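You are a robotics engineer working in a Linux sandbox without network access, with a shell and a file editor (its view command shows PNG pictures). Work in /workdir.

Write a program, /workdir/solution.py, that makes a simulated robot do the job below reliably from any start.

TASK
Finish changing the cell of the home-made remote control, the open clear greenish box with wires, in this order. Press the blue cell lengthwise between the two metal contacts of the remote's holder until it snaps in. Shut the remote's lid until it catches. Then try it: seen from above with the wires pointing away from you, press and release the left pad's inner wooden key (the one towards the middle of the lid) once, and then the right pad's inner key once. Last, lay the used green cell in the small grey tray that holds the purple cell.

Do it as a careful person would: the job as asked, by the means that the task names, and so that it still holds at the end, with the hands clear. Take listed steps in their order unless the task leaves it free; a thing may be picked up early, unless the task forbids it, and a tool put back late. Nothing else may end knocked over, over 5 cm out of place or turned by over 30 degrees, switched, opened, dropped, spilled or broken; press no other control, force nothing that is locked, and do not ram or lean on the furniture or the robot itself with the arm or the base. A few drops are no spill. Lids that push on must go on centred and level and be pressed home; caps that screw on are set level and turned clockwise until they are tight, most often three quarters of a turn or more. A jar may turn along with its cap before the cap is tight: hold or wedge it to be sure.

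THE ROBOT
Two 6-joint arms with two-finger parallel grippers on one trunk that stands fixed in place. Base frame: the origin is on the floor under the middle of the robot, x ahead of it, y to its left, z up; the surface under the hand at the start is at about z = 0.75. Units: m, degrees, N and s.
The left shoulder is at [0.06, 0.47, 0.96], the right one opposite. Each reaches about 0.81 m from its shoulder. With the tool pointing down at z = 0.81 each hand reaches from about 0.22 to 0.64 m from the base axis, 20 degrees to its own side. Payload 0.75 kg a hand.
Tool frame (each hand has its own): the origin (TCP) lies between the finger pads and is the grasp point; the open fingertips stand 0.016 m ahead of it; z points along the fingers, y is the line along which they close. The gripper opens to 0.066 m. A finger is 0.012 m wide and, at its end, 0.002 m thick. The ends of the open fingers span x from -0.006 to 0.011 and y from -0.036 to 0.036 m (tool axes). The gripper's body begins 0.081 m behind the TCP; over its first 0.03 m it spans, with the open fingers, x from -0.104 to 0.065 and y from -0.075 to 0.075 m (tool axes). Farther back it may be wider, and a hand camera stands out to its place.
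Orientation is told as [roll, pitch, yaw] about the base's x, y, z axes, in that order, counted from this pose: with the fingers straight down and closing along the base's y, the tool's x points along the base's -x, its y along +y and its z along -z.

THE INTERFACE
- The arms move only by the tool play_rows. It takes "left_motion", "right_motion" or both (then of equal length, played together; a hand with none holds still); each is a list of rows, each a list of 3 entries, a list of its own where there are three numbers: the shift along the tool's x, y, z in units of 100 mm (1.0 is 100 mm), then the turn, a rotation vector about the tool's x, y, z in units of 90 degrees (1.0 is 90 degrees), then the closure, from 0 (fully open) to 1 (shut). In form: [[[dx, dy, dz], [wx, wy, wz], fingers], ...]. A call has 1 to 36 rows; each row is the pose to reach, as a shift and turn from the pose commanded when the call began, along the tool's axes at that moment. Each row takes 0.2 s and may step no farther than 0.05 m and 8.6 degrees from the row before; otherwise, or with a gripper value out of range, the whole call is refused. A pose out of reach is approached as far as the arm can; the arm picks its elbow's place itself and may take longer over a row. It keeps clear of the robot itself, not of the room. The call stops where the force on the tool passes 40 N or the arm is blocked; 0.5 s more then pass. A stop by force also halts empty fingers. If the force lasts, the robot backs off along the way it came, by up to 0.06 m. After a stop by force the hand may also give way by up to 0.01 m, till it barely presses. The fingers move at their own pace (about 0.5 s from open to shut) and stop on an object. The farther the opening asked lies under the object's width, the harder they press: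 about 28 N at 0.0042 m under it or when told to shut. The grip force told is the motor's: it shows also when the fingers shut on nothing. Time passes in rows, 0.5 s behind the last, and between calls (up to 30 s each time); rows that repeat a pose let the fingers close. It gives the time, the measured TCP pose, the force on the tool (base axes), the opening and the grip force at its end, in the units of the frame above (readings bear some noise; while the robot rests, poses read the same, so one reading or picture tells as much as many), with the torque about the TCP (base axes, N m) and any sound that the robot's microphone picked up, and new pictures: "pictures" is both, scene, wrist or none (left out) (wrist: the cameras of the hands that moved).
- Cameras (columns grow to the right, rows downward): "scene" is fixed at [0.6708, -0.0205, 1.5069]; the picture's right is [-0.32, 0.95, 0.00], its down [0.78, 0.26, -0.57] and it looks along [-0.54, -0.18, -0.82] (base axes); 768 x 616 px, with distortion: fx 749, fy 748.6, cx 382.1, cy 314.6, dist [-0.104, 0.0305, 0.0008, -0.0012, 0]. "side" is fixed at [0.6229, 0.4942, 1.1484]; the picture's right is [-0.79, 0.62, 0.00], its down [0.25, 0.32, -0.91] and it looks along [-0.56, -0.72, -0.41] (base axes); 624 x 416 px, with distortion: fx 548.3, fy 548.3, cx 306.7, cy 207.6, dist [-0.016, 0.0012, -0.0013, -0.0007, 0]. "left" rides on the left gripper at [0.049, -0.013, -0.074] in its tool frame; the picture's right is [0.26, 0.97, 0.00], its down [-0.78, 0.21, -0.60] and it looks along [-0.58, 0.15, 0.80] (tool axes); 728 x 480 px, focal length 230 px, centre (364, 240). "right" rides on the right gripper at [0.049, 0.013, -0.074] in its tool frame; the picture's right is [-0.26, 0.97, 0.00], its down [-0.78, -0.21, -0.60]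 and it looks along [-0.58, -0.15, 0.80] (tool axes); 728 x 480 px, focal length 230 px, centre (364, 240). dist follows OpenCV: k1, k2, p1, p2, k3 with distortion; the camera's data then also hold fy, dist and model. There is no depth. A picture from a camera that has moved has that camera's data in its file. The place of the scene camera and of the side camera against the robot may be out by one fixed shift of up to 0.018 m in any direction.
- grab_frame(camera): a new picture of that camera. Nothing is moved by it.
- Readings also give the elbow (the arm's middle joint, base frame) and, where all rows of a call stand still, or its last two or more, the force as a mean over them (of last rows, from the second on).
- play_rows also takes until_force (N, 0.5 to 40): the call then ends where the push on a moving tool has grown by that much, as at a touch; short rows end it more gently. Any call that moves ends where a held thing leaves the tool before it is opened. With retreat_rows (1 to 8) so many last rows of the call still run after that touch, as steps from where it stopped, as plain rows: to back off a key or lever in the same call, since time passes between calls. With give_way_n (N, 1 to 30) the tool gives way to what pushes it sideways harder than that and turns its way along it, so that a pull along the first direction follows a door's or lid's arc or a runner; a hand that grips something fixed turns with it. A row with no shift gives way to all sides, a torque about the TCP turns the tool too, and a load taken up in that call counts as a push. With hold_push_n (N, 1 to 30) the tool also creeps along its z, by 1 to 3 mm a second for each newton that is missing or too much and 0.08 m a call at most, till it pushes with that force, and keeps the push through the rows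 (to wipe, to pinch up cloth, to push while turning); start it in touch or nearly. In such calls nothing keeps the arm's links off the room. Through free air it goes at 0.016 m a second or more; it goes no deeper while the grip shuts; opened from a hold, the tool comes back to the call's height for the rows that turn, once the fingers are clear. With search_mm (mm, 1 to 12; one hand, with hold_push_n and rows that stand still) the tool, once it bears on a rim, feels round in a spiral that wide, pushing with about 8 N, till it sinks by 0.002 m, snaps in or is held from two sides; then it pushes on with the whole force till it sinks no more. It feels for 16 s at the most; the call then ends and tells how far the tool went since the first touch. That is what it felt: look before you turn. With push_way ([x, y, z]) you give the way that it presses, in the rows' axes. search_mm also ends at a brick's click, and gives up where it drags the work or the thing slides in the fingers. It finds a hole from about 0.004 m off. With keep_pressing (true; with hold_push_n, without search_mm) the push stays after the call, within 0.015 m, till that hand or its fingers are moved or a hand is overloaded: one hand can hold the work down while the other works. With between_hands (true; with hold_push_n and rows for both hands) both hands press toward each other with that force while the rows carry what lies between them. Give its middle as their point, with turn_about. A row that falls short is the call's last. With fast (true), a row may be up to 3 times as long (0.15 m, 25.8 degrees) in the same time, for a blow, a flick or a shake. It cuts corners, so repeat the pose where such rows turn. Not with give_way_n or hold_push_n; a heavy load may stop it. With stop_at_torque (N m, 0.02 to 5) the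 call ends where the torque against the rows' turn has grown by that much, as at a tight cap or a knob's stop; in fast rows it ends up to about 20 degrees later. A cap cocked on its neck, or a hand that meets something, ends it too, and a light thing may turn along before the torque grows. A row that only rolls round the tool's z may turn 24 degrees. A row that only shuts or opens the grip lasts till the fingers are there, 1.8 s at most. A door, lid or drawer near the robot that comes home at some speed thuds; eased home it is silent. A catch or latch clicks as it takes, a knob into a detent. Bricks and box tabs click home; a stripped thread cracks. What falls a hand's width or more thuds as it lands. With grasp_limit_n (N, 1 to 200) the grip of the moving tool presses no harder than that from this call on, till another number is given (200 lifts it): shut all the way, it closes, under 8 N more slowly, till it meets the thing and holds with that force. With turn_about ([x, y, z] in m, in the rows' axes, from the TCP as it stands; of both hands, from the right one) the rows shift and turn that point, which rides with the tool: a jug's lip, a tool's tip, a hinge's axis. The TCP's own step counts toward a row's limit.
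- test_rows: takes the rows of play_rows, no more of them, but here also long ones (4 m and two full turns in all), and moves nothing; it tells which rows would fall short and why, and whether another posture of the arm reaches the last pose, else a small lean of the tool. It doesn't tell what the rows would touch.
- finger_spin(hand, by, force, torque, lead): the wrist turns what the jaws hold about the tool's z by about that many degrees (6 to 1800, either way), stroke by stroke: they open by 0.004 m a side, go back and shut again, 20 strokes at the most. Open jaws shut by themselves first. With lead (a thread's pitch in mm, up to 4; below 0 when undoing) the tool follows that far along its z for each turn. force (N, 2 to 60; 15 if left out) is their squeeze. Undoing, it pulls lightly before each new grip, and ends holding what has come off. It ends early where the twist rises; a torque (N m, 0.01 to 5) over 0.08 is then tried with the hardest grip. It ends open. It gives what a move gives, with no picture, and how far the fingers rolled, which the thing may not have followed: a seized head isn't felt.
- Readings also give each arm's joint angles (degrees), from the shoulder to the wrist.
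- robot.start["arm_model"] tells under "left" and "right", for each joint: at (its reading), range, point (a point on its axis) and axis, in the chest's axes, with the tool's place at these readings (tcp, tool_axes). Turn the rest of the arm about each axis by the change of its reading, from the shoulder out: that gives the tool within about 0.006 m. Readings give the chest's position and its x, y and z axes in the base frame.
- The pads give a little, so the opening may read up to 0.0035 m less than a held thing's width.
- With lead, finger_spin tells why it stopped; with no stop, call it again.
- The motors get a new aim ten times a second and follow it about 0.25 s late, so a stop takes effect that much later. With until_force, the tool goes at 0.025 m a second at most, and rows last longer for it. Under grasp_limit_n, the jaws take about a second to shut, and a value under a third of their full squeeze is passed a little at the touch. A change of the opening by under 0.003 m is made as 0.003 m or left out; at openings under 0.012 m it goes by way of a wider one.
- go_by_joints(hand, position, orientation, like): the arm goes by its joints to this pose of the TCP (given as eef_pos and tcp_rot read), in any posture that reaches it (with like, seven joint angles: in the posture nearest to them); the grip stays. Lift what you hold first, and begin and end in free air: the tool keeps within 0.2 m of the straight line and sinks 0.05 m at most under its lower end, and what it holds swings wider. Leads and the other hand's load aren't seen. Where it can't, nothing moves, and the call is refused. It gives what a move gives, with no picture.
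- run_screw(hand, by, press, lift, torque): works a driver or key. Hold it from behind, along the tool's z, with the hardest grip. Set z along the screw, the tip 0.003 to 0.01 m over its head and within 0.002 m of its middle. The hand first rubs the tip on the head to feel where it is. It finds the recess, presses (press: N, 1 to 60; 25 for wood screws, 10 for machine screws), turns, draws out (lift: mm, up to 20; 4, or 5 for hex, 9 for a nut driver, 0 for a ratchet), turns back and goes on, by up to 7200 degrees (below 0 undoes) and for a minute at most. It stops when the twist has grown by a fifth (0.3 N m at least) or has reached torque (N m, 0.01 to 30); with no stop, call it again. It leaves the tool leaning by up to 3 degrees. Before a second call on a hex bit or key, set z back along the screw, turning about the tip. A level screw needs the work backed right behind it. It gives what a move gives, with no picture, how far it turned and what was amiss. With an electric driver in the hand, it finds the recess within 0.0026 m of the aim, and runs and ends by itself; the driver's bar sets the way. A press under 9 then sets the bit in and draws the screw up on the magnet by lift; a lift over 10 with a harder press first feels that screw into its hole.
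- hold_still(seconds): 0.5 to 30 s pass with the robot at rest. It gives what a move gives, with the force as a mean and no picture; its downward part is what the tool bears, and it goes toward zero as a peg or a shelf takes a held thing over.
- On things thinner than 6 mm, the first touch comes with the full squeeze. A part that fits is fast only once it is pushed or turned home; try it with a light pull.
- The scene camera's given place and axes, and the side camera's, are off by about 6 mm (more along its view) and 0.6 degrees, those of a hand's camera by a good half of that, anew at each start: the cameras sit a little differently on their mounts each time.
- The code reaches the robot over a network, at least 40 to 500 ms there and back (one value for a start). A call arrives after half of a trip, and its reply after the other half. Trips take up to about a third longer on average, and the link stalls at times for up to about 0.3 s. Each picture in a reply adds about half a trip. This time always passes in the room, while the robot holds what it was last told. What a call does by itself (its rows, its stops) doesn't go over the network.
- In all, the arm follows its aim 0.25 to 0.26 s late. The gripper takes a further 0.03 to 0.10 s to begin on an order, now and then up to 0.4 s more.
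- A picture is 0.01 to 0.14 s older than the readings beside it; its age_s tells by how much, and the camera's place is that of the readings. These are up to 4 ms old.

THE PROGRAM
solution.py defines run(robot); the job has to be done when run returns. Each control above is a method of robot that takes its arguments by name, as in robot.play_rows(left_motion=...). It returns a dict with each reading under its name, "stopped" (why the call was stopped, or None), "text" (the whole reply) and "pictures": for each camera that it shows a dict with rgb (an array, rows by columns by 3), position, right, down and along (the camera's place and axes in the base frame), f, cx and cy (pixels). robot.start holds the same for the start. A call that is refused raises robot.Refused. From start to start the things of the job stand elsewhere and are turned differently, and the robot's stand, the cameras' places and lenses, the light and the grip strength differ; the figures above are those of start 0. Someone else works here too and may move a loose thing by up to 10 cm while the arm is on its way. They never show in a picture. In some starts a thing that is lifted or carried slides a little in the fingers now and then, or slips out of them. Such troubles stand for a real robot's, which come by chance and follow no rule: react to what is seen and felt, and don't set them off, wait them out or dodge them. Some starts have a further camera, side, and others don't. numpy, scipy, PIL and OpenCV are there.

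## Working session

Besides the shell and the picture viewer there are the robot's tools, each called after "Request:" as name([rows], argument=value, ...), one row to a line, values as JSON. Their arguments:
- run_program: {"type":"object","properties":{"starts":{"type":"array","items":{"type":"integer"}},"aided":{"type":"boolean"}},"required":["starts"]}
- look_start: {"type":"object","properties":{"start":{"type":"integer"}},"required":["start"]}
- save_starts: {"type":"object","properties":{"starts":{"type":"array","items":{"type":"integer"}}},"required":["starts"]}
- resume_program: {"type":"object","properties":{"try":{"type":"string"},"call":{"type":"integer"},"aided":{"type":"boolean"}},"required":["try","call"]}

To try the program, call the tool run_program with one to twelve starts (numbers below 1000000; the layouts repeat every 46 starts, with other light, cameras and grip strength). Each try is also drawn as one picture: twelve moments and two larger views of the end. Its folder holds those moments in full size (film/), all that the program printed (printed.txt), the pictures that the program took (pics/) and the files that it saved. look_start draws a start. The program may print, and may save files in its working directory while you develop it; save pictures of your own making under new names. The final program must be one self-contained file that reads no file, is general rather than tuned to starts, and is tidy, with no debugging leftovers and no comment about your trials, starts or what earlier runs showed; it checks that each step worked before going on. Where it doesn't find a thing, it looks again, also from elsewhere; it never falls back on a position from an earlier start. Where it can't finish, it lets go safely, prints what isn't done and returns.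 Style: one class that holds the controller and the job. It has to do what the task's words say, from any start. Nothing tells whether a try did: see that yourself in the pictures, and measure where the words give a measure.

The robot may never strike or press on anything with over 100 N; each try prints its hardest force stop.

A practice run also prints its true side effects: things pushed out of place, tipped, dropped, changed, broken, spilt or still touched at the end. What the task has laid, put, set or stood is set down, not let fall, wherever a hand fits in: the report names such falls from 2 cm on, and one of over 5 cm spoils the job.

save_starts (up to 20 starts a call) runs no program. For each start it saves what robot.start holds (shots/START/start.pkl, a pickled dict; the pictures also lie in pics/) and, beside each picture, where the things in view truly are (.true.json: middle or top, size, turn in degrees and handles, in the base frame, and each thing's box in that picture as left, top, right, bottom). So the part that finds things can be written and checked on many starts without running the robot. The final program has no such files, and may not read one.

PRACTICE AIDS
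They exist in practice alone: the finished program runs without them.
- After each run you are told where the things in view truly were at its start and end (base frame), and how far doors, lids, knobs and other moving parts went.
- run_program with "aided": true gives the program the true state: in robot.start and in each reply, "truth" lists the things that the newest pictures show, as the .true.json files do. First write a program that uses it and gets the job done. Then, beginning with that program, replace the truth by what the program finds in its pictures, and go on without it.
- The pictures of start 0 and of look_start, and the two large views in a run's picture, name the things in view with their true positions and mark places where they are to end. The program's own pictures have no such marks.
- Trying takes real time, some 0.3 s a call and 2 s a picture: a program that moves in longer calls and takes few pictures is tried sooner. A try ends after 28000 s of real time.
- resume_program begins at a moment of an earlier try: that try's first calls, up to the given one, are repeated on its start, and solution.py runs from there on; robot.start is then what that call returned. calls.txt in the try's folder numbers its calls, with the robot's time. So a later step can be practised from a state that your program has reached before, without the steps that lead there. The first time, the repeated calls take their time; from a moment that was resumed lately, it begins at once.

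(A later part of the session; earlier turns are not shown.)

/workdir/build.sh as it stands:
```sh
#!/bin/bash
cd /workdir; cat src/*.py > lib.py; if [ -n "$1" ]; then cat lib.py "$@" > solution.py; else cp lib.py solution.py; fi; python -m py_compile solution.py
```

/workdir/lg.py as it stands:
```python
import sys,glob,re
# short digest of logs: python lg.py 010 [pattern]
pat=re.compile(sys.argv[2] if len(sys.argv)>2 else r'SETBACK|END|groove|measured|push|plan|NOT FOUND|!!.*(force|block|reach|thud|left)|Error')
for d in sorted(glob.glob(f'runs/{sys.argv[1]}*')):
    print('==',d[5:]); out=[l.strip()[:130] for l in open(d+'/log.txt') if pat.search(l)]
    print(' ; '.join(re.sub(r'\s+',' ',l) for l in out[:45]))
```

```bash
cd /workdir; cat src/60_job.py | sed -n 1,330p
```

```text
# ---------------------------------------------------------------- the controller and the job

NAMES = {'remote': 'the remote', 'tray': 'the tray', 'blue': 'the blue cell', 'green': 'the green cell'}
OUTLOOKS = ((0.36, 0.13, 0), (0.5, 0.14, 0), (0.42, 0.2, 150), (0.34, 0.03, -80))
TRIES = 9


class CellChange:
    """Changes the remote's cell. A step that meets a setback raises RuntimeError and is begun anew."""

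    def __init__(self, robot):
        self.robot = robot
        self.arms = []
        start = robot.start
        for name in HANDS:
            model = start['arm_model'][name]
            shoulder, elbow, wrist, tcp = (np.array(model['point'] + [model['tcp']]) + start['chest position'])[[1, 3, 5, 7]]
            mount = inv(view_of(start['pictures'][name]).pose) @ tool_pose(start[name + '_eef_pos'], start[name + '_tcp_rot'])
            self.arms.append(SimpleNamespace(
                name=name, side=np.sign(shoulder[1]), shoulder=shoulder, upper=norm(elbow - shoulder), fore=norm(wrist - elbow),
                hand=norm(tcp - wrist), closure=0.0, told_mount=mount, mount=mount, parked=False, held=None, lag=LAG.copy()))
        self.outlooks = [(camera, None) for camera in ('scene', 'side') if camera in start['pictures']]
        self.outlooks += [(arm, tool_pose((x, y * arm.side, 0.97), (0, 0, yaw * arm.side)))
                          for x, y, yaw in OUTLOOKS for arm in self.arms]
        self.next_outlook = {name: cycle(self.outlooks) for name in NAMES}
        self.places, self.rests, self.missing = {}, {}, set(NAMES)
        self.lid, self.loaded, self.highest_release = LID_OPEN, False, 0.0202
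        self.heard, self.heard_before = '', {}
        self.read(start)

    # ------------------------------------------------------------ moving

    def read(self, reply):
        for arm in self.arms:
            arm.at = tool_pose(reply[arm.name + '_eef_pos'], reply[arm.name + '_tcp_rot'])
            arm.opening, arm.joints = reply[arm.name + '_opening'], list(reply[arm.name + '_joint angles'])
        self.heard += reply.get('heard') or ''
        return reply

    def take_over(self, arm):
        """Makes the commanded pose, from which rows are counted, a known one."""
        for _ in range(4):
            arm.aim = arm.at
            angles = Rotation.from_matrix(arm.at[:3, :3] @ DOWN).as_euler('xyz', degrees=True)
            reply = self.robot.go_by_joints(hand=arm.name, position=arm.at[:3, 3].tolist(), orientation=angles.tolist(),
                                            like=arm.joints)
            if not self.read(reply)['stopped']:
                return

    def play(self, arm, aims, gap=None, fast=False):
        """Commands these poses one after the other, with the fingers gap apart; gives why that was stopped, if it was."""
        if gap is not None:
            arm.closure = float(np.clip(1 - gap / OPEN_GAP, 0, 1))
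        aims, arm.parked = list(aims), False
        while aims:
            rows, last, back = [], arm.aim, inv(arm.aim)
            while aims and len(rows) < 36 and norm(rotvec(back @ last)) < 2.8:
                step = inv(last) @ aims[0]
                parts = np.ceil(max(norm(step[:3, 3]) / 0.045, norm(rotvec(step)) / 0.14) / (3 if fast else 1))
                last = aims.pop(0) if parts <= 1 else last @ rigid(step[:3, 3] / parts, rotvec(step) / parts)
                row = back @ last
                rows.append([(row[:3, 3] * 10).tolist(), (rotvec(row) * 2 / np.pi).tolist(), arm.closure])
            arm.aim = last
            reply = self.read(self.robot.play_rows(**{arm.name + '_motion': rows}, pictures='none', fast=fast))
            if reply['stopped'] or any('out of reach' in key for key in reply):
                self.take_over(arm)
            if reply['stopped'] and (arm.held or 'left the tool' not in reply['stopped']):
                return reply['stopped']
        return None

    def move(self, arm, *goals, pace=0.03, gap=None):
        self.follow(arm, way_through(arm, arm.at, goals, pace), gap)

    def follow(self, arm, poses, gap=None, second_try=False):
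        """Takes the tool through the poses and learns from where it lands how far its joints lag.

        Near full stretch the joints' friction alone can read as the limit force, so there a stopped move is taken up once more.
        """
        aims, travel = aims_for(arm, poses)
        stopped = self.play(arm, [pose_of(arm, q) for q in aims + aims[-1:]], gap)
        if stopped and 'force' in stopped and stretch(arm, arm.at) > 0.9 and not second_try:
            reached = np.argmin([norm(joints_of(arm, pose) - joints_of(arm, arm.at)) for pose in poses])
            return self.follow(arm, way_between(arm, arm.at, poses[reached], 0.005) + poses[reached + 1:], gap, True)
        if stopped:
            raise RuntimeError(f'the {arm.name} arm was stopped ({stopped})')
        ways = (travel < 0).astype(int), np.arange(6)
        miss = joints_of(arm, arm.at) - joints_of(arm, arm.aim) - arm.lag[ways]
        arm.lag[ways] += 0.5 * np.clip(miss - miss[2] * INWARD, -0.01, 0.01) * (np.abs(travel) > 0.01)
        arm.lag = np.clip(arm.lag, LAG - 0.01, LAG + 0.01)

    def set_gap(self, arm, gap):
        self.play(arm, [arm.aim] * 3, gap)

    def rise(self, arm, height):
        """Draws the hand back along its fingers till their tips are this high over the table."""
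        missing = TABLE + height - carry(arm.at, TIP)[2]
        if missing > 0.006:
            goal = arm.at @ rigid((0, 0, missing / arm.at[2, 2]))
            self.move(arm, leaned(arm, goal, max(EASY_STRETCH, stretch(arm, arm.at) - 0.4 * missing)), pace=0.012)

    def park(self, arm):
        if not arm.parked:
            self.rise(arm, HOVER)
            self.move(arm, tool_pose((0.3, 0.42 * arm.side, 1.0), (0, 0, 0)), pace=0.04, gap=OPEN_GAP)
            arm.parked = True

    def travel(self, arm, goal, gap=None):
        """Goes to a pose clear of the remote's lid, with the other arm out of the way; a held cell is watched on the way."""
        for other in self.arms:
            if other is not arm:
                self.park(other)
        self.rise(arm, CARRY_HEIGHT if arm.held else min(HOVER, carry(goal, TIP)[2] - TABLE))
        goals = route(arm, goal, max(gap or 0, arm.opening), self.obstacles(), self.lid_middle())
        if not arm.held:
            return self.move(arm, *goals, gap=gap)
        poses = way_through(arm, arm.at, goals, 0.018)
        for first in range(0, len(poses), 6):
            if first:
                self.look(arm)
            self.move(arm, *poses[first:first + 6], pace=0.02)

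    def lid_middle(self):
        return carry(self.places.get('remote', np.eye(4)), lid_point(self.lid, 0.04, 0))

    def obstacles(self):
        if 'remote' not in self.places:
            return PLATFORM
        return np.vstack([PLATFORM, carry(self.places['remote'], np.vstack([BOX_POINTS, carry(lid_pose(self.lid), LID_POINTS)]))])

    def approach(self, arm, name, goal, lifts, tolerance, gap=None):
        """Closes in on a thing by stages and looks again at each; goal(lift) is the tool's pose by its latest place.

        The tolerance is along the tool's axes.
        """
        stage = 0
        for _ in range(len(lifts) + 7):
            span = stretch(arm, goal(0))
            if abs(joints_of(arm, goal(0))[5]) > MOST_ROLL:
                raise RuntimeError(f'the wrist cannot turn far enough for {NAMES[name]}')
            if stage == 0:
                span -= len(lifts) * STRETCH_STEP
                self.travel(arm, leaned(arm, goal(lifts[0]), span, span), gap)
            else:
                self.follow(arm, fine_way(arm, arm.at, goal(lifts[stage]), span, 0.008))
            self.track(arm, name)
            miss = carry(inv(arm.at) @ goal(lifts[stage]), TIP) - TIP
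            if norm(miss) > 0.01 + lifts[stage] / 4:
                stage = 0
            elif stage + 1 < len(lifts):
                stage += 1
            elif all(np.abs(miss) < tolerance):
                return
            else:
                tolerance = 1.4 * tolerance
        raise RuntimeError(f'the hand did not settle at {NAMES[name]}')

    def push(self, arm, contact, force, shove=0):
        """Goes on to the pose contact, presses the remote with a force and comes back in one call; gives what was heard.

        A shove along the holder is added once the force bears.
        """
        down = fine_way(arm, arm.at, contact, stretch(arm, arm.at), 0.004)
        bottom = joints_of(arm, down[-1])
        back = joint_way(arm, bottom, joints_of(arm, arm.at) - 0.02 * SHOULDER, 0.008)
        aims, turn = aims_for(arm, down + back)[0], len(aims_for(arm, down)[0])
        shares = ((0, 0.25), (0, 0.5), (0, 0.75), (0.3, 1), (0.6, 1), (1, 1), (1, 1), (1, 1), (0.3, 0.5))
        loads = [self.places['remote'][:3, :3] @ (along * shove, 0, -onto * force) for along, onto in shares]
        aims[turn:turn] = [aims[turn - 1] + give_of(arm, bottom, load) for load in loads]
        earlier = len(self.heard)
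        if self.play(arm, [pose_of(arm, q) for q in aims + aims[-1:]]):
            self.move(arm, back[-1], pace=0.008)
        return self.heard[earlier:]

    def rock(self, arm, poses, force):
        """Braces a finger in the first pose, goes through the others under a force and lifts the hand off at once."""
        down = joint_way(arm, joints_of(arm, arm.at), joints_of(arm, poses[0]), 0.004)
        aims, landed = aims_for(arm, down + poses[1:])[0], len(aims_for(arm, down)[0])
        give = give_of(arm, joints_of(arm, poses[-1]), -force * self.places['remote'][:3, 2])
        aims[landed:] = [aims[landed - 1] + share * give for share in (0.5, 1, 1, 1)] + [q + give for q in aims[landed:]]
        self.play(arm, [pose_of(arm, q) for q in aims + aims[-1:]])
        lifted = np.where(SHOULDER, joints_of(arm, arm.at) - arm.lag[1] - 0.04, joints_of(arm, arm.aim))
        self.play(arm, [pose_of(arm, lifted)] * 2, fast=True)

    # ------------------------------------------------------------ looking

    def grab(self, camera):
        return view_of(self.robot.grab_frame(camera=camera)['pictures'][camera])

    def look(self, arm):
        """A picture of the hand's camera; it also tells how a held cell lies in the fingers now."""
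        view = arm.view = self.grab(arm.name)
        arm.at = view.tool = view.pose @ arm.told_mount
        view.pose = view.tool @ inv(arm.mount)
        mask_fingers(view, arm.mount, arm.opening)
        if arm.held:
            self.check_grip(arm, view)
            mask_out(view, cell_outline(view, arm.mount @ arm.held.cell)[0])
        return view

    def calibrate(self, arm):
        """Finds how the camera sits on the hand by looking at the fingers against a wall."""
        gaps = (OPEN_GAP, 0.03)
        for pitch, yaw in ((-55, 0), (-65, 35), (-45, -25)):
            self.move(arm, tool_pose((0.45, 0.3 * arm.side, 1.05), (0, pitch, yaw * arm.side)), pace=0.04)
            views = []
            for gap in gaps:
                self.set_gap(arm, gap)
                views.append(self.grab(arm.name))
            mount, share = fit_mount(views, gaps, arm.told_mount)
            if share > 0.75:
                arm.mount = mount
                return

    def find(self, view, name):
        """Seeks a thing in a picture, first where it was; notes its place and tells whether it was found."""
        known = None if name in self.missing else self.places[name]
        place = self.find_cell(view, name, known) if name in HUES else self.find_model(view, name, known, self.lid)[0]
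        if place is not None:
            self.places[name] = place
            self.missing.discard(name)
        return place is not None

    def find_cell(self, view, colour, known):
        if known is None:
            return next(iter(cells_in(view, colour)), None)
        level = level_cell(known[:3, 3], known[:3, 0] * (1, 1, 0))
        place, share, visible = fit_cell([view], colour, level, (0.004, 0.004, 0.007, 0.06, 0.1))
        if share < 0.75 or visible < 0.3:
            others = [other for other in cells_in(view, colour) if norm(other[:3, 3] - known[:3, 3]) < 0.15]
            if others:
                place = others[0]
            elif share < 0.3 or visible < 0.3 or not has_colour(view, place, colour):
                return None
        return level_cell(place[:3, 3], place[:3, 0] * np.sign(place[:3, 0] @ known[:3, 0]))

    def find_model(self, view, name, known, lid):
        """The pose of the tray, or of the remote with its lid open so far, and how well that suits the picture."""
        def rated(place, score):
            if name == 'tray':
                score += 0.17 if has_colour(view, place @ rigid(PURPLE_AT), 'purple') else -0.17
                score -= max(0, norm(place[:2, 2]) - 0.1)
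            return place, score * (abs(place[2, 3] - TABLE) < 0.06 and place[2, 2] > 0.7)

        models = TRAYS if name == 'tray' else [remote_model(lid)]
        if name == 'remote' and lid > LID_AJAR:
            view = without_cell(view, 'blue')
        near = [] if known is None else [
            rated(*align(view, model, known, [0.006] * 3 + [0.03] * 3, (0.003, 0.0015, 0.0007))) for model in models]
        found = [(place, score + 0.1) for place, score in near]
        if not any(score > 0.55 for _, score in near):
            if near and name == 'tray':
                known = frame(known[:3, 3], (0, 0, 1), known[:3, 0])
            guesses = [rigid(shift) @ known for shift in lattice([-16, 0, 16], [-16, 0, 16], [0]) if near]
            found += [search(view, model, guesses, rated) for model in models]
        place, score = max(found, key=lambda one: one[1] * (not near or norm(one[0][:3, 3] - known[:3, 3]) < 0.14))
        return (place if score > 0.48 else None), score

    def track(self, arm, name):
        if not self.find(self.look(arm), name):
            self.missing.add(name)
            raise RuntimeError(f'{NAMES[name]} is not where it was')
        return self.places[name]

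    def survey(self, name):
        """Seeks a thing from one outlook after another, going on where the last search for it left off."""
        for camera, pose in islice(self.next_outlook[name], len(self.outlooks)):
            if pose is None:
                for arm in self.arms:
                    self.park(arm)
            else:
                self.travel(camera, reachable(camera, pose), OPEN_GAP)
            if self.find(self.grab(camera) if pose is None else self.look(camera), name):
                return
        raise RuntimeError(f'{NAMES[name]} was not found')

    def handiest(self, name, points, across=(1, 0, 0)):
        """The arm that works most easily at these points of a thing, and the side for its camera: across or opposite."""
        def poses(side):
            return [self.places[name] @ tip_at(point, side) for point in points]

        def twist(side):
            rolls = [abs(joints_of(arm, leaned(arm, pose))[5]) for pose in poses(side)]
            return max(rolls) + 0.15 * norm(rotvec(inv(arm.at) @ poses(side)[0]))

        arm = min(self.arms, key=lambda arm: 0.1 * arm.parked + max(
            stretch(arm, pose) + overreach(arm, pose) for pose in poses(across)))
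        return arm, min(np.outer((1, -1), across), key=twist)

    def hover(self, arm, name, across):
        """Looks at a thing from above, with the camera on the side across."""
        point = (*(self.places[name][:2, 3] + 0.015 * across[:2]), TABLE + HOVER)
        self.travel(arm, reachable(arm, tip_at(point, across)), OPEN_GAP)
        return self.track(arm, name)

    def inspect(self, name):
        """Finds a thing if its place is not known, and takes a close look at it, past the lid; gives the arm that looked."""
        if name in self.missing:
            self.survey(name)
        for _ in range(3):
            arm, side = self.handiest(name, [(0, 0, 0)])
            before = self.places[name]
            across = before[:3, :3] @ side
            if name == 'blue':
                away = (before[:3, 3] - self.lid_middle()) * (1, 1, 0)
                across = unit(away) if norm(away) < 0.11 else across
            if norm(self.hover(arm, name, across)[:3, 3] - before[:3, 3]) < 0.045:
                break
        self.next_outlook[name] = cycle(self.outlooks)
        return arm

    def find_plus_end(self, arm):
        """Lets the blue cell's x axis point to its plus end; looks from more sides while that is in doubt."""
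        across, lead = arm.at[:3, 0], groove_lead(arm.view, self.places['blue'])
        for turn in (0.9, -0.9, 2.0, -2.0):
            if abs(lead) < 0.1:
                place = self.hover(arm, 'blue', carry(rigid(turn=(0, 0, turn)), across))
                lead += groove_lead(arm.view, place)
        self.places['blue'] = self.places['blue'] @ rigid(turn=(0, 0, np.pi * (lead < 0)))

    # ------------------------------------------------------------ handling a cell

    def check_grip(self, arm, view):
        """Makes sure that the cell is still held well, and measures how it lies between the fingers."""
        held = arm.held
        if not 0.009 < arm.opening < 0.0145:
            self.give_up_cell(arm)
            raise RuntimeError(f'{NAMES[held.colour]} has left the fingers')
        cell, share, _ = fit_cell([view], held.colour, view.tool @ held.taken, (0.003, 0.0007, 0.0015, 0.06, 0.01))
        if share < 0.7:
            cell, share, _ = fit_cell([view], held.colour, view.tool @ held.cell, (0.008, 0.0007, 0.004, 0.2, 0.01),
```

```bash
cd /workdir; cat src/60_job.py | sed -n 330,808p | cut -c1-200 | head -260
```

```text
            cell, share, _ = fit_cell([view], held.colour, view.tool @ held.cell, (0.008, 0.0007, 0.004, 0.2, 0.01),
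                                      (16, 12, 8, 5, 3, 2))
            held.taken = inv(view.tool) @ cell if share > 0.7 else held.taken
        if share > 0.5:
            held.cell = inv(view.tool) @ cell
        slide = inv(held.first) @ held.cell
        if held.firm and (share < 0.35 or abs(slide[2, 0]) > 0.2 or slide[2, 3] < -0.004):
            held.firm = False
            raise RuntimeError(f'{NAMES[held.colour]} has slid in the fingers')

    def give_up_cell(self, arm):
        place = arm.at @ arm.held.cell
        self.places[arm.held.colour], arm.held = level_cell(place[:3, 3], place[:3, 0]), None

    def awkwardness(self, places, gap, grips=GRIPS):
        """For each arm and each grip, how awkward it is on a cell at the best of these places."""
        obstacles = self.obstacles()
        return np.array([[min(easiest_roll(arm, place, grip, gap, obstacles)[0] for place in places) for grip in grips]
                         for arm in self.arms])

    def pick_gap(self, colour):
        """How far the fingers open for a cell: less where it lies in the remote."""
        inside = colour == 'blue' and all(np.abs((inv(self.places['remote']) @ self.places[colour])[:2, 3]) < mm(50, 38))
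        return BERTHS['remote'].gap if inside else PICK_GAP

    def pick(self, colour, costs):
        """Takes a cell with the arm and the grip that cost least; gives the arm.

        For a cell that lies in the remote the hand steers by the remote, which shows better.
        """
        index, choice = np.unravel_index(costs.argmin(), costs.shape)
        arm, grip, planned, gap = self.arms[index], GRIPS[choice], self.places[colour], self.pick_gap(colour)
        roll = easiest_roll(arm, planned, grip, gap, self.obstacles())[1]
        guide, within = colour, np.eye(4)
        if gap < PICK_GAP:
            guide, within, grip = 'remote', self.measure_cell(self.inspect('remote')), rigid(mm(0, 0, 0.9)) @ grip

        def goal(lift):
            place = self.places[guide] @ within
            if norm(place[:3, 3] - planned[:3, 3]) > 0.045 or place[:3, 0] @ planned[:3, 0] < 0.9:
                raise RuntimeError(f'{NAMES[colour]} has moved')
            return leaned(arm, holding(place, rigid((0, 0, lift)) @ grip, roll))

        self.approach(arm, guide, goal, (0.1, 0.05, 0.02, 0), mm(6, 3, 1.8) if guide == colour else mm(4, 1.5, 1.5), gap)
        cell = inv(arm.view.tool) @ self.places[guide] @ within
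        cell = level_cell(cell[:3, 3] * (1, 0, 1), cell[:3, 0] * (1, 0, 1), (0, 0, -1))
        self.set_gap(arm, 0)
        arm.held = SimpleNamespace(colour=colour, cell=cell, taken=cell, first=cell, firm=True)
        if guide == colour:
            self.rests[colour] = self.draw_from_under_lid(arm) @ self.places[colour]
        elif not self.comes_free(arm):
            self.leave_in_remote(arm)
            raise RuntimeError('the cell sticks in the holder')
        self.rise(arm, CARRY_HEIGHT)
        self.look(arm)
        return arm

    def draw_from_under_lid(self, arm):
        """Carries the held cell low over the table till the open lid no longer hangs over it; gives that shift."""
        remote = self.places['remote']
        x, y, _ = carry(inv(remote) @ arm.at @ arm.held.cell, lattice(range(-24, 25, 8), [0], [0])).T
        depths = y[(abs(x) < 0.062) & (y < HINGE[1]) & (self.lid == LID_OPEN)] + LID_SHADOW
        shift = rigid(-depths.max(initial=0) * remote[:3, 1])
        if depths.max(initial=0) > 0.003:
            self.move(arm, rigid((0, 0, 0.006)) @ shift @ arm.at, pace=0.008)
        return shift

    def comes_free(self, arm):
        """Lifts the hand a little out of the remote; if that comes along, it is set down again. Tells whether it stayed."""
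        start, place = arm.at, self.places['remote']
        self.move(arm, leaned(arm, start @ rigid((0, 0, -0.013)), stretch(arm, start)), pace=0.004)
        self.places['remote'] = rigid((0, 0, 0.005)) @ place
        if self.find(self.look(arm), 'remote') and carry(inv(place) @ self.places['remote'], SEAT)[2] < SEAT[2] + 0.005:
            return True
        self.places['remote'] = place
        self.move(arm, start, pace=0.004)
        return False

    def leave_in_remote(self, arm):
        """Lets go of the cell. Fingers that clasp the holder open wider; those that jam in it shut and try a little higher."""
        self.give_up_cell(arm)
        self.loaded = True
        for left in range(5, -1, -1):
            gap = max(LOOSE_GAP, arm.opening + LEAST_CHANGE)
            self.set_gap(arm, gap)
            if arm.opening > gap + 0.001:
                self.set_gap(arm, arm.opening + LEAST_CHANGE)
            if self.comes_free(arm) or not left:
                break
            self.set_gap(arm, 0)
            self.move(arm, leaned(arm, arm.at @ rigid((0, 0, -0.003)), stretch(arm, arm.at)), pace=0.004)
        self.rise(arm, 0.05)

    def let_go(self, arm, gap):
        self.give_up_cell(arm)
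        self.set_gap(arm, gap)
        self.move(arm, leaned(arm, arm.at @ rigid((0, 0, -0.008)), stretch(arm, arm.at)), pace=0.004)
        self.rise(arm, 0.05)

    def lower(self, arm, name, shift=np.eye(4)):
        """Brings the held cell to its berth in the remote or the tray, shifted so in its own frame."""
        berth, obstacles, grip = BERTHS[name], self.obstacles(), inv(arm.held.cell)
        (cost, roll), target = min(((easiest_roll(arm, self.places[name] @ place, grip, berth.gap, obstacles), place @ shift)
                                    for place in berth.places), key=lambda one: one[0])
        spare = max(0, berth.floor - fingertips(holding(target, grip, roll), arm.opening)[:, 2].min())

        def goal(lift):
            aside = rigid(np.multiply(berth.lead, lift > 0.02) + np.array([0, 0, spare]))
            pose = self.places[name] @ aside @ holding(target, rigid((0, 0, lift)) @ inv(arm.held.cell), roll)
            if lift < 0.02 and strain(arm, pose) > cost + 25:
                raise RuntimeError(f'{NAMES[name]} has moved out of reach for this grip')
            return leaned(arm, pose, about=arm.held.cell[:3, 3])

        self.approach(arm, name, goal, berth.lifts, berth.tolerance)

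    def insert(self, arm):
        """Feels for a contact with the dipped end of the held cell, then levels the cell and leaves it between the contacts.

        The end nearer to the shoulder is dipped, so that levelling takes the arm outward.
        """
        higher = 0.0005
        for leeway in mm(1.9, 2.3, 2.7, 3.1, 3.6, 4.5):
            way = np.sign(carry(inv(self.places['remote']), arm.shoulder)[0])
            self.lower(arm, 'remote', rigid((-way * 0.005, 0, higher), (0, way * DIP, 0)))
            grip = arm.held.cell
            cell = met = self.feel_for_contact(arm, grip, way)
            past = way * (met[0, 3] - SEAT[0]) - 0.0012
            if abs(past) > leeway:
                higher -= 0.0013 * np.sign(past)
                continue
            for _ in range(3):
                guided = cell[2, 3] - over_rails(inv(self.places['remote']) @ arm.at, arm.opening) < GUIDED_HEIGHT
                slide = way * 0.0025 if guided else met[0, 3] - way * 0.0005 - cell[0, 3]
                cell = self.shift_cell(arm, grip, slide, LAID_HEIGHT, cell[2, 0] + way * 0.015)
                room = over_rails(inv(self.places['remote']) @ arm.at, arm.opening)
                spare, beyond = min(cell[2, 3] - LAID_HEIGHT, room), way * (cell[0, 3] - met[0, 3])
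                laid = spare < 0.002 or cell[2, 3] < met[2, 3] - 0.0015
                aside = abs(cell[1, 3] - SEAT[1])
                if abs(cell[2, 0]) < 0.06 and room > -0.001 and laid and aside < 0.003 and -0.0025 < beyond < 0.0008:
                    break
            if spare < 0.0045 and aside < 0.0035 and -0.0027 < beyond < leeway / 2:
                if cell[2, 3] < self.highest_release:
                    return self.leave_in_remote(arm)
                self.highest_release += 0.0008
                raise RuntimeError('the blue cell sits too high in the fingers to be let go')
        raise RuntimeError('the blue cell did not go between the contacts')

    def feel_for_contact(self, arm, grip, way):
        """Swings the held cell along the holder by steps till the remote stops it or goes along; gives its pose there."""
        cell = first = inv(self.places['remote']) @ arm.at @ grip
        step = gained = 0.0035
        while gained > 0.4 * step and way * (cell[0, 3] - SEAT[0]) < 0.006:
            before, cell = cell, self.shift_cell(arm, grip, way * step, first[2, 3], -way * step / arm.hand)
            gained = way * (cell[0, 3] - before[0, 3])
        return cell

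    def shift_cell(self, arm, grip, slide, height, turn):
        """Slides the held cell along the holder, lowers it to a height and turns it; gives its new pose in the remote."""
        hand = inv(self.places['remote']) @ arm.at
        middle = carry(hand, grip[:3, 3])
        goal = rigid((slide, 0.6 * (SEAT[1] - middle[1]), 0)) @ turned(hand, (0, turn, 0), middle)
        drop = min(middle[2] - height, over_rails(goal, arm.opening))
        goal = self.places['remote'] @ rigid((0, 0, -drop)) @ goal
        span = np.clip(stretch(arm, goal), stretch(arm, arm.at), FULL_STRETCH)
        self.follow(arm, fine_way(arm, arm.at, goal, span, 0.0015, np.inf))
        return inv(self.track(arm, 'remote')) @ arm.at @ grip

    def free_spot(self, first, second):
        """A bare place on the table that both arms reach well; the first one looks for it."""
        outlook = tool_pose((0.31, 0.07 * first.side + 0.05 * second.side, 1.0), (0, 0, 0))
        self.travel(first, reachable(first, outlook), OPEN_GAP)
        points, seen, taken = bare_table(self.look(first))
        room = cKDTree(np.vstack([points[taken | ~seen], self.obstacles()])[:, :2]).query(points[:, :2])[0]
        far = np.max([norm(points[:, :2] - arm.shoulder[:2], axis=1) for arm in (first, second)], axis=0)
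        cost = (np.maximum(0, 0.055 - room) / 0.01) ** 2 + (np.maximum(0, far - 0.54) / 0.03) ** 2
        cost += (np.maximum(0, 0.3 - points[:, 0]) / 0.02) ** 2 + norm(points - outlook[:3, 3], axis=1)
        return points[cost.argmin()]

    def set_down(self, arm, place):
        """Lays the held cell on the table."""
        grip = inv(arm.held.cell if arm.held.firm else arm.held.first)
        roll = easiest_roll(arm, place, grip, PICK_GAP, self.obstacles())[1]
        above, near, down = (reachable(arm, rigid((0, 0, lift)) @ holding(place, grip, roll), MOST_STRETCH)
                             for lift in (CARRY_HEIGHT, 0.012, -0.003))
        self.travel(arm, above)
        self.look(arm)
        self.move(arm, near, pace=0.008)
        self.play(arm, [pose_of(arm, q) for q in aims_for(arm, way_between(arm, arm.at, down, 0.003) + [down])[0]])
        self.let_go(arm, PICK_GAP)

    def fetch(self, colour, name):
        """Takes up a cell with a grip that suits its berth too; where none does, it is laid down in between. Gives the arm."""
        berths = [self.places[name] @ place for place in BERTHS[name].places]
        here = self.awkwardness([self.places[colour]], self.pick_gap(colour))
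        there = self.awkwardness(berths, BERTHS[name].gap)
        if (here + there).min() > here.min() + there.min() + 2.5:
            first, second = self.arms[here.min(1).argmin()], self.arms[there.min(1).argmin()]
            spot = self.free_spot(first, second)
            swing = np.subtract(*(np.arctan2(*(point - second.shoulder)[1::-1]) for point in (spot, berths[0][:3, 3])))
            axis = carry(rigid(turn=(0, 0, swing)), berths[0][:3, 0] * (1, 1, 0))
            spot = level_cell((*spot[:2], self.places[colour][2, 3]), axis)
            self.set_down(self.pick(colour, here + self.awkwardness([spot], PICK_GAP)), spot)
            here = self.awkwardness([self.places[colour]], PICK_GAP)
        return self.pick(colour, here + there)

    def cell_in(self, arm, colour, name):
        """The cell's pose in the frame of the remote or the tray, both taken from the hand's last picture."""
        if not self.find(arm.view, colour):
            self.missing.add(colour)
            self.loaded &= colour != 'blue'
            raise RuntimeError(f'{NAMES[colour]} is not in {NAMES[name]}')
        return inv(self.places[name]) @ self.places[colour]

    # ------------------------------------------------------------ making room

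    def clear_leads(self, name):
        """Looks at the remote or the tray and takes off the leads that lie in the way; gives the arm that looked."""
        for aside in (*CLEARINGS[name].asides, None):
            arm = self.inspect(name)
            crossings = leads_over(arm.view, self.places[name], CLEARINGS[name].ridges)
            if len(crossings) < 2 or aside is None:
                return arm
            self.pull_lead(name, crossings, aside)

    def pull_lead(self, name, crossings, aside):
        """Pinches a lead between its crossings and leaves it at a place beside the thing, on the side where it lay."""
        clearing = CLEARINGS[name]
        middle = (crossings.min(0) + crossings.max(0)) / 2
        way = unit(middle - clearing.source)
        across = np.cross((0, 0, 1), way)
        spread = max(np.ptp(crossings @ across), clearing.least_spread)
        widest = min(spread + 0.022, clearing.gap)
        grip = (middle - clearing.inward * spread * way) * (1, 1, 0) + (0, 0, clearing.height)
        aside = aside * (np.sign(middle[0]), 1, 1)
        arm, side = self.handiest(name, [grip, aside], across)

        def goal(lift, gap=widest):
            pose = leaned(arm, self.places[name] @ tip_at(grip + (0, 0, lift), side))
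            low = fingertips(inv(self.places[name]) @ pose, gap)[:, 2].min()
            return rigid((clearing.height + lift - low) * self.places[name][:3, 2]) @ pose

        for higher in mm(0, 1.5):
            self.approach(arm, name, goal, mm(60, 30, 12, 0) + higher, mm(4, 4, 1), widest)
            for gap in np.linspace(widest, 0.008, 4)[1:]:
                self.follow(arm, fine_way(arm, arm.at, goal(higher, gap), stretch(arm, arm.at), 0.004), gap)
            self.set_gap(arm, 0)
            shift, pinch = (self.places[name][:3, :3] @ (aside - grip)) * (1, 1, 0), arm.at
            free = name == 'tray' or self.comes_free(arm)
            if free:
                self.move(arm, *(leaned(arm, rigid(share * shift + (0, 0, lift)) @ pinch)
                                 for share, lift in ((0, 0.02), (0.3, 0.035), (0.8, 0.035), (1, 0.008))), pace=0.006)
            self.set_gap(arm, 0.02)
            self.rise(arm, HOVER)
            if free:
                return

    def uncover_cell(self):
        """Looks at the blue cell, and draws the remote forward while its lid is in the way; gives the arm that looked."""
        for left in range(2, -1, -1):
            arm, cell = self.inspect('blue'), self.places['blue']
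```

```bash
cd /workdir; cat src/60_job.py | sed -n 590,808p
```

```text
            under = self.pick_gap('blue') == PICK_GAP and norm((cell[:3, 3] - self.lid_middle())[:2]) < 0.07
            if not (left and under and self.awkwardness([cell], PICK_GAP).min() > 3):
                return arm
            arm, side = self.handiest('remote', [SEAT])

            def goal(lift, ahead=0.0):
                return leaned(arm, self.places['remote'] @ tip_at(SEAT + (0, ahead, lift - 0.003), side))

            self.approach(arm, 'remote', goal, (0.06, 0.03, 0.012, 0), mm(5, 3, 2), 0)
            self.move(arm, goal(0, 0.035), goal(0, 0.03), pace=0.004)
            self.rise(arm, HOVER)
            self.inspect('remote')

    # ------------------------------------------------------------ the steps of the job

    def load_cell(self):
        arm = self.clear_leads('remote')
        if not self.loaded and 'snap' not in self.heard:
            self.find_plus_end(self.uncover_cell())
            arm = self.fetch('blue', 'remote')
            self.insert(arm)
        for force in (12, 17, 22, 22, 25, 25, None):
            if 'snap' in self.heard:
                return
            cell = self.measure_cell(arm)
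            if not on_holder(cell) or not force or (force > 22 and is_seated(cell)):
                break
            arm = self.press_cell(cell, force)
        if not is_seated(cell):
            self.loaded = False
            raise RuntimeError('the blue cell did not snap in' if on_holder(cell) else 'the blue cell lies askew on the holder')

    def measure_cell(self, arm):
        """The blue cell's pose in the remote, from two pictures taken side by side."""
        views, side = [], (np.sign(self.places['remote'][:3, 0] @ arm.at[:3, 0]), 0, 0)
        for aside in mm(4, 54):
            pose = self.places['remote'] @ frame(SEAT + (0, aside, 0), (0, 0, -1), side) @ rigid(-IN_SIGHT)
            self.travel(arm, reachable(arm, pose, about=IN_SIGHT), 0 if views else 0.025)
            place = self.track(arm, 'remote')
            views.append(SimpleNamespace(**{**vars(arm.view), 'pose': inv(place) @ arm.view.pose}))
            if len(views) == 1:
                cell = self.cell_in(arm, 'blue', 'remote')
        sight = cell[:3, 3] - views[0].pose[:3, 3]
        cell[:3, 3] += sight * (SEAT[2] + 0.004 - cell[2, 3]) / sight[2]
        return fit_cell(views, 'blue', cell, (0.003, 0.003, 0.006, 0.2, 0.05))[0]

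    def press_cell(self, cell, force):
        """Presses the cell down with the fingers a little apart, towards its raised end; gives the arm.

        An end that lies on top of a contact is shoved off it.
        """
        slope = cell[2, 0] * np.sign(cell[0, 0])
        seat = rigid(SEAT + (np.clip(0.2 * slope, -0.014, 0.014), 0, 0))
        grips = [rigid((0, 0, GRIP_DEPTH + 0.006)) @ grip for grip in GRIPS if abs(carry(grip, TIP)[0]) < 0.005]
        costs = self.awkwardness([self.places['remote'] @ seat], PRESS_GAP, grips)
        costs += [[0.5 * arm.parked + 0.1 * norm(rotvec(inv(arm.at) @ self.places['remote'] @ grip)) for grip in grips]
                  for arm in self.arms]
        index, choice = np.unravel_index(costs.argmin(), costs.shape)
        arm, grip = self.arms[index], grips[choice]
        roll = easiest_roll(arm, self.places['remote'] @ seat, grip, PRESS_GAP, self.obstacles())[1]

        def goal(lift):
            return leaned(arm, self.places['remote'] @ rigid((0, 0, lift)) @ holding(seat, grip, roll), PRESS_STRETCH)

        self.approach(arm, 'remote', goal, (0.035, 0.022, 0.013), mm(4, 1.5, 4), PRESS_GAP)
        self.push(arm, goal(0), force, -np.sign(slope) * (force + 6) * (abs(slope) > 0.13))
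        return arm

    def shut_lid(self):
        if self.lid == LID_OPEN:
            self.clear_leads('remote')
        else:
            self.gauge_lid()
        arm, side = self.handiest('remote', [lid_point(LID_OPEN, 0.06, 0.01), CATCH])
        if self.lid == LID_OPEN:
            self.raise_lid(arm, side)
        if self.lid > 0.1:
            self.swing_lid(arm, side)
        for force in (10, 16, 22):
            heard = self.press_lid(arm, side, force)
            self.lid = 0.0
            if 'click' in heard:
                self.rise(arm, 0.06)
                self.track(arm, 'remote')
                return
        raise RuntimeError('the lid did not catch')

    def gauge_lid(self):
        """Looks from above how far a lid that was moved stands open."""
        place, (arm, side) = self.places['remote'], self.handiest('remote', [(0, 0, 0)])
        self.travel(arm, reachable(arm, tip_at((*place[:2, 3], TABLE + HOVER), place[:3, :3] @ side)), OPEN_GAP)
        view = self.look(arm)
        self.lid = max(LID_STAGES, key=lambda lid: self.find_model(view, 'remote', place, lid)[1])
        self.inspect('remote')

    def raise_lid(self, arm, side):
        """Stands the lid up between both fingers, since a push from behind would only slide the light remote along."""
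        end = self.places['remote'] @ lid_pose(np.radians(80)) @ tip_at(HINGE + mm(2, 36, 3), side, (0, -1, 0))
        hand = inv(self.places['remote']) @ leaned(arm, end, PRESS_STRETCH)
        forward = hand[:3, 1] * np.sign(hand[1, 1])

        def straddle(angle, lift=0.0):
            inner, outer = lid_point(angle, 0.036, 0.002), lid_point(angle, LID_DEPTH, LID_THICKNESS)
            gap = (inner - outer) @ forward
            point = inner - gap / 2 * forward - lift * hand[:3, 2] + 0.008 * hand[0, 2] * np.array([1, 0, 0])
            return leaned(arm, self.places['remote'] @ tip_at(point, hand[:3, 0], hand[:3, 2])), max(gap, LID_THICKNESS) + 0.004

        self.approach(arm, 'remote', lambda lift: straddle(LID_OPEN, lift)[0], (0.065, 0.035, 0), mm(4, 5, 5), 0.052)
        for angle in np.linspace(LID_OPEN, np.arctan2(-hand[2, 2], -hand[1, 2]), 6):
            pose, gap = straddle(angle)
            self.move(arm, pose, pace=0.004, gap=gap)
        self.lid = LID_STAGES[-1]
        self.set_gap(arm, 0.035)
        self.rise(arm, HOVER)

    def swing_lid(self, arm, side):
        """Pushes the lid along its arc with the shut fingers."""
        def behind(angle, lift=0.0):
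            point = lid_point(np.radians(angle), 0.06, 0.01) + (0, 0, lift)
            return leaned(arm, self.places['remote'] @ tip_at(point, side), PRESS_STRETCH)

        start = self.track(arm, 'remote')
        self.move(arm, behind(135, 0.055), gap=0)
        self.move(arm, behind(135), pace=0.012)
        for first, last in ((125, 75), (68, 45), (38, 14)):
            self.move(arm, *(behind(angle) for angle in np.linspace(first, last, 5)), pace=0.006)
            self.lid = np.radians(last)
            if norm(self.track(arm, 'remote')[:3, 3] - start[:3, 3]) > 0.02:
                self.lid = LID_OPEN
                raise RuntimeError('the remote slid along instead of shutting')
        self.lid = np.radians(5)

    def press_lid(self, arm, side, force):
        """Presses the lid over its catch with the shut fingers; gives what was heard."""
        def goal(lift):
            pose = leaned(arm, self.places['remote'] @ tip_at(CATCH + (0, 0, lift), side), PRESS_STRETCH)
            return rigid(carry(pose, TIP) - lowest_tip(pose, 0)) @ pose

        self.approach(arm, 'remote', goal, (0.04, 0.022, 0.011), mm(2.5, 2.5, 5), 0)
        return self.push(arm, goal(0), force)

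    def try_key(self, pad):
        """Presses a pad's inner key, never again once it has clicked.

        The arm's tremor would switch the key twice, so one finger is braced on the lid and the other rocked onto the key.
        """
        earlier = self.heard_before.setdefault(pad, len(self.heard))
        if 'click' in self.heard[earlier:]:
            return
        if 'remote' in self.missing:
            self.inspect('remote')
        arm, planned = self.handiest('remote', list(INNER_KEYS.values()))[0], self.places['remote']
        gap, poses = easiest_rocking(arm, planned, INNER_KEYS[pad])

        def goal(lift):
            if norm(self.places['remote'][:3, 3] - planned[:3, 3]) > 0.02:
                raise RuntimeError('the remote has moved')
            return self.places['remote'] @ rigid((0, 0, lift)) @ poses[0]

        self.approach(arm, 'remote', goal, (0.03, 0.009), mm(2.5, 2.5, 3), gap)
        if 'click' not in self.heard[earlier:]:
            self.rock(arm, [self.places['remote'] @ pose for pose in poses], 10)
        if 'click' not in self.heard[earlier:]:
            raise RuntimeError('the key did not click')

    def store_cell(self):
        self.clear_leads('tray')
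        self.inspect('green')
        arm = self.fetch('green', 'tray')
        self.lower(arm, 'tray')
        self.let_go(arm, LOOSE_GAP)
        self.set_gap(arm, OPEN_GAP)
        self.track(arm, 'tray')
        if any(np.abs(self.cell_in(arm, 'green', 'tray')[:3, 3]) > mm(18, 30, 19)):
            raise RuntimeError('the green cell does not lie in the tray')

    def prepare(self):
        for arm in self.arms:
            self.take_over(arm)
            self.calibrate(arm)
            self.park(arm)

    def recover(self):
        """Lays down what is still held and lifts the hands."""
        for arm in self.arms:
            if arm.held and arm.opening > 0.009:
                self.set_down(arm, self.rests[arm.held.colour])
            arm.held = None
            self.rise(arm, HOVER)

    def attempt(self, step):
        """Tries a step several times; gives the last setback if it never worked."""
        for again in range(TRIES):
            try:
                if again:
                    self.recover()
                return step()
            except (RuntimeError, ValueError, LookupError, cv2.error, self.robot.Refused) as error:
                setback = str(error)
                print(f'Setback: {setback}.')
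        return setback

    def run(self):
        steps = [('get the arms ready', self.prepare),
                 ('press the blue cell into the holder', self.load_cell),
                 ('shut the lid', self.shut_lid),
                 ("press the left pad's inner key", lambda: self.try_key('left')),
                 ("press the right pad's inner key", lambda: self.try_key('right')),
                 ('lay the green cell in the tray', self.store_cell)]
        while steps and self.attempt(steps[0][1]) is None:
            steps.pop(0)
        self.attempt(self.recover)
        for arm in self.arms:
            self.attempt(lambda: self.park(arm))
        print('Not done: ' + '; '.join(name for name, _ in steps) + '.' if steps else 'The job is done.')


def run(robot):
    CellChange(robot).run()
```

```bash
cd /workdir; ./build.sh dbg.py x1.py; cat x1.py; cat dg.sh
```

```text
_sc=Dbg.shift_cell
def shift_cell(self,arm,grip,slide,height,turn):
    c=_sc(self,arm,grip,slide,height,turn); T=self.true_of('remote'); tr=carry(inv(T),self.truth['blue']['centre'])*1e3 if T is not None and 'blue' in self.truth else np.zeros(3)
    self.say('   HELD%+.1f'%(slide*1e3),'%.1f,%.1f,%.1f'%tuple((c[:3,3]-(0,SEAT[1],0))*1e3),'%.0fd'%(c[2,0]*57.3),'tip%.0f'%(1e3*fingertips(inv(self.places['remote'])@arm.at,arm.opening)[:,2].min()),'T%.1f,%.0f'%(tr[0],tr[2])); return c
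Dbg.shift_cell=shift_cell
_lo=leads_over
def leads_over(*a):
    r=_lo(*a)
    if len(r): J.say('   LEADS',len(r),r.min(0)[:2]*1e3,r.max(0)[:2]*1e3)
    return r
_cf=Dbg.comes_free
def comes_free(self,arm):
    p=self.places['remote']; r=_cf(self,arm); self.say('   FREE',r,'%.1f'%(1e3*(carry(inv(p)@self.places['remote'],SEAT)[2]-SEAT[2]))); return r
Dbg.comes_free=comes_free
python lg.py $1 "${2:-HELD|FREE|TAP|measured|push (12|17|22|27) |SETBACK|END|LEADS|!!.*force|Error}" | sed -E 's/stopped in row [0-9]* \([a-z]* hand\): the force on the tool passed its limit at ([0-9]+) N[^;]*/F\1 /g; s/RuntimeError//g; s/measured ([0-9.]+) \[ ?/M\1[/g; s/HELD//g; s/ lean / L/g' | cut -c1-${3:-1300}
```

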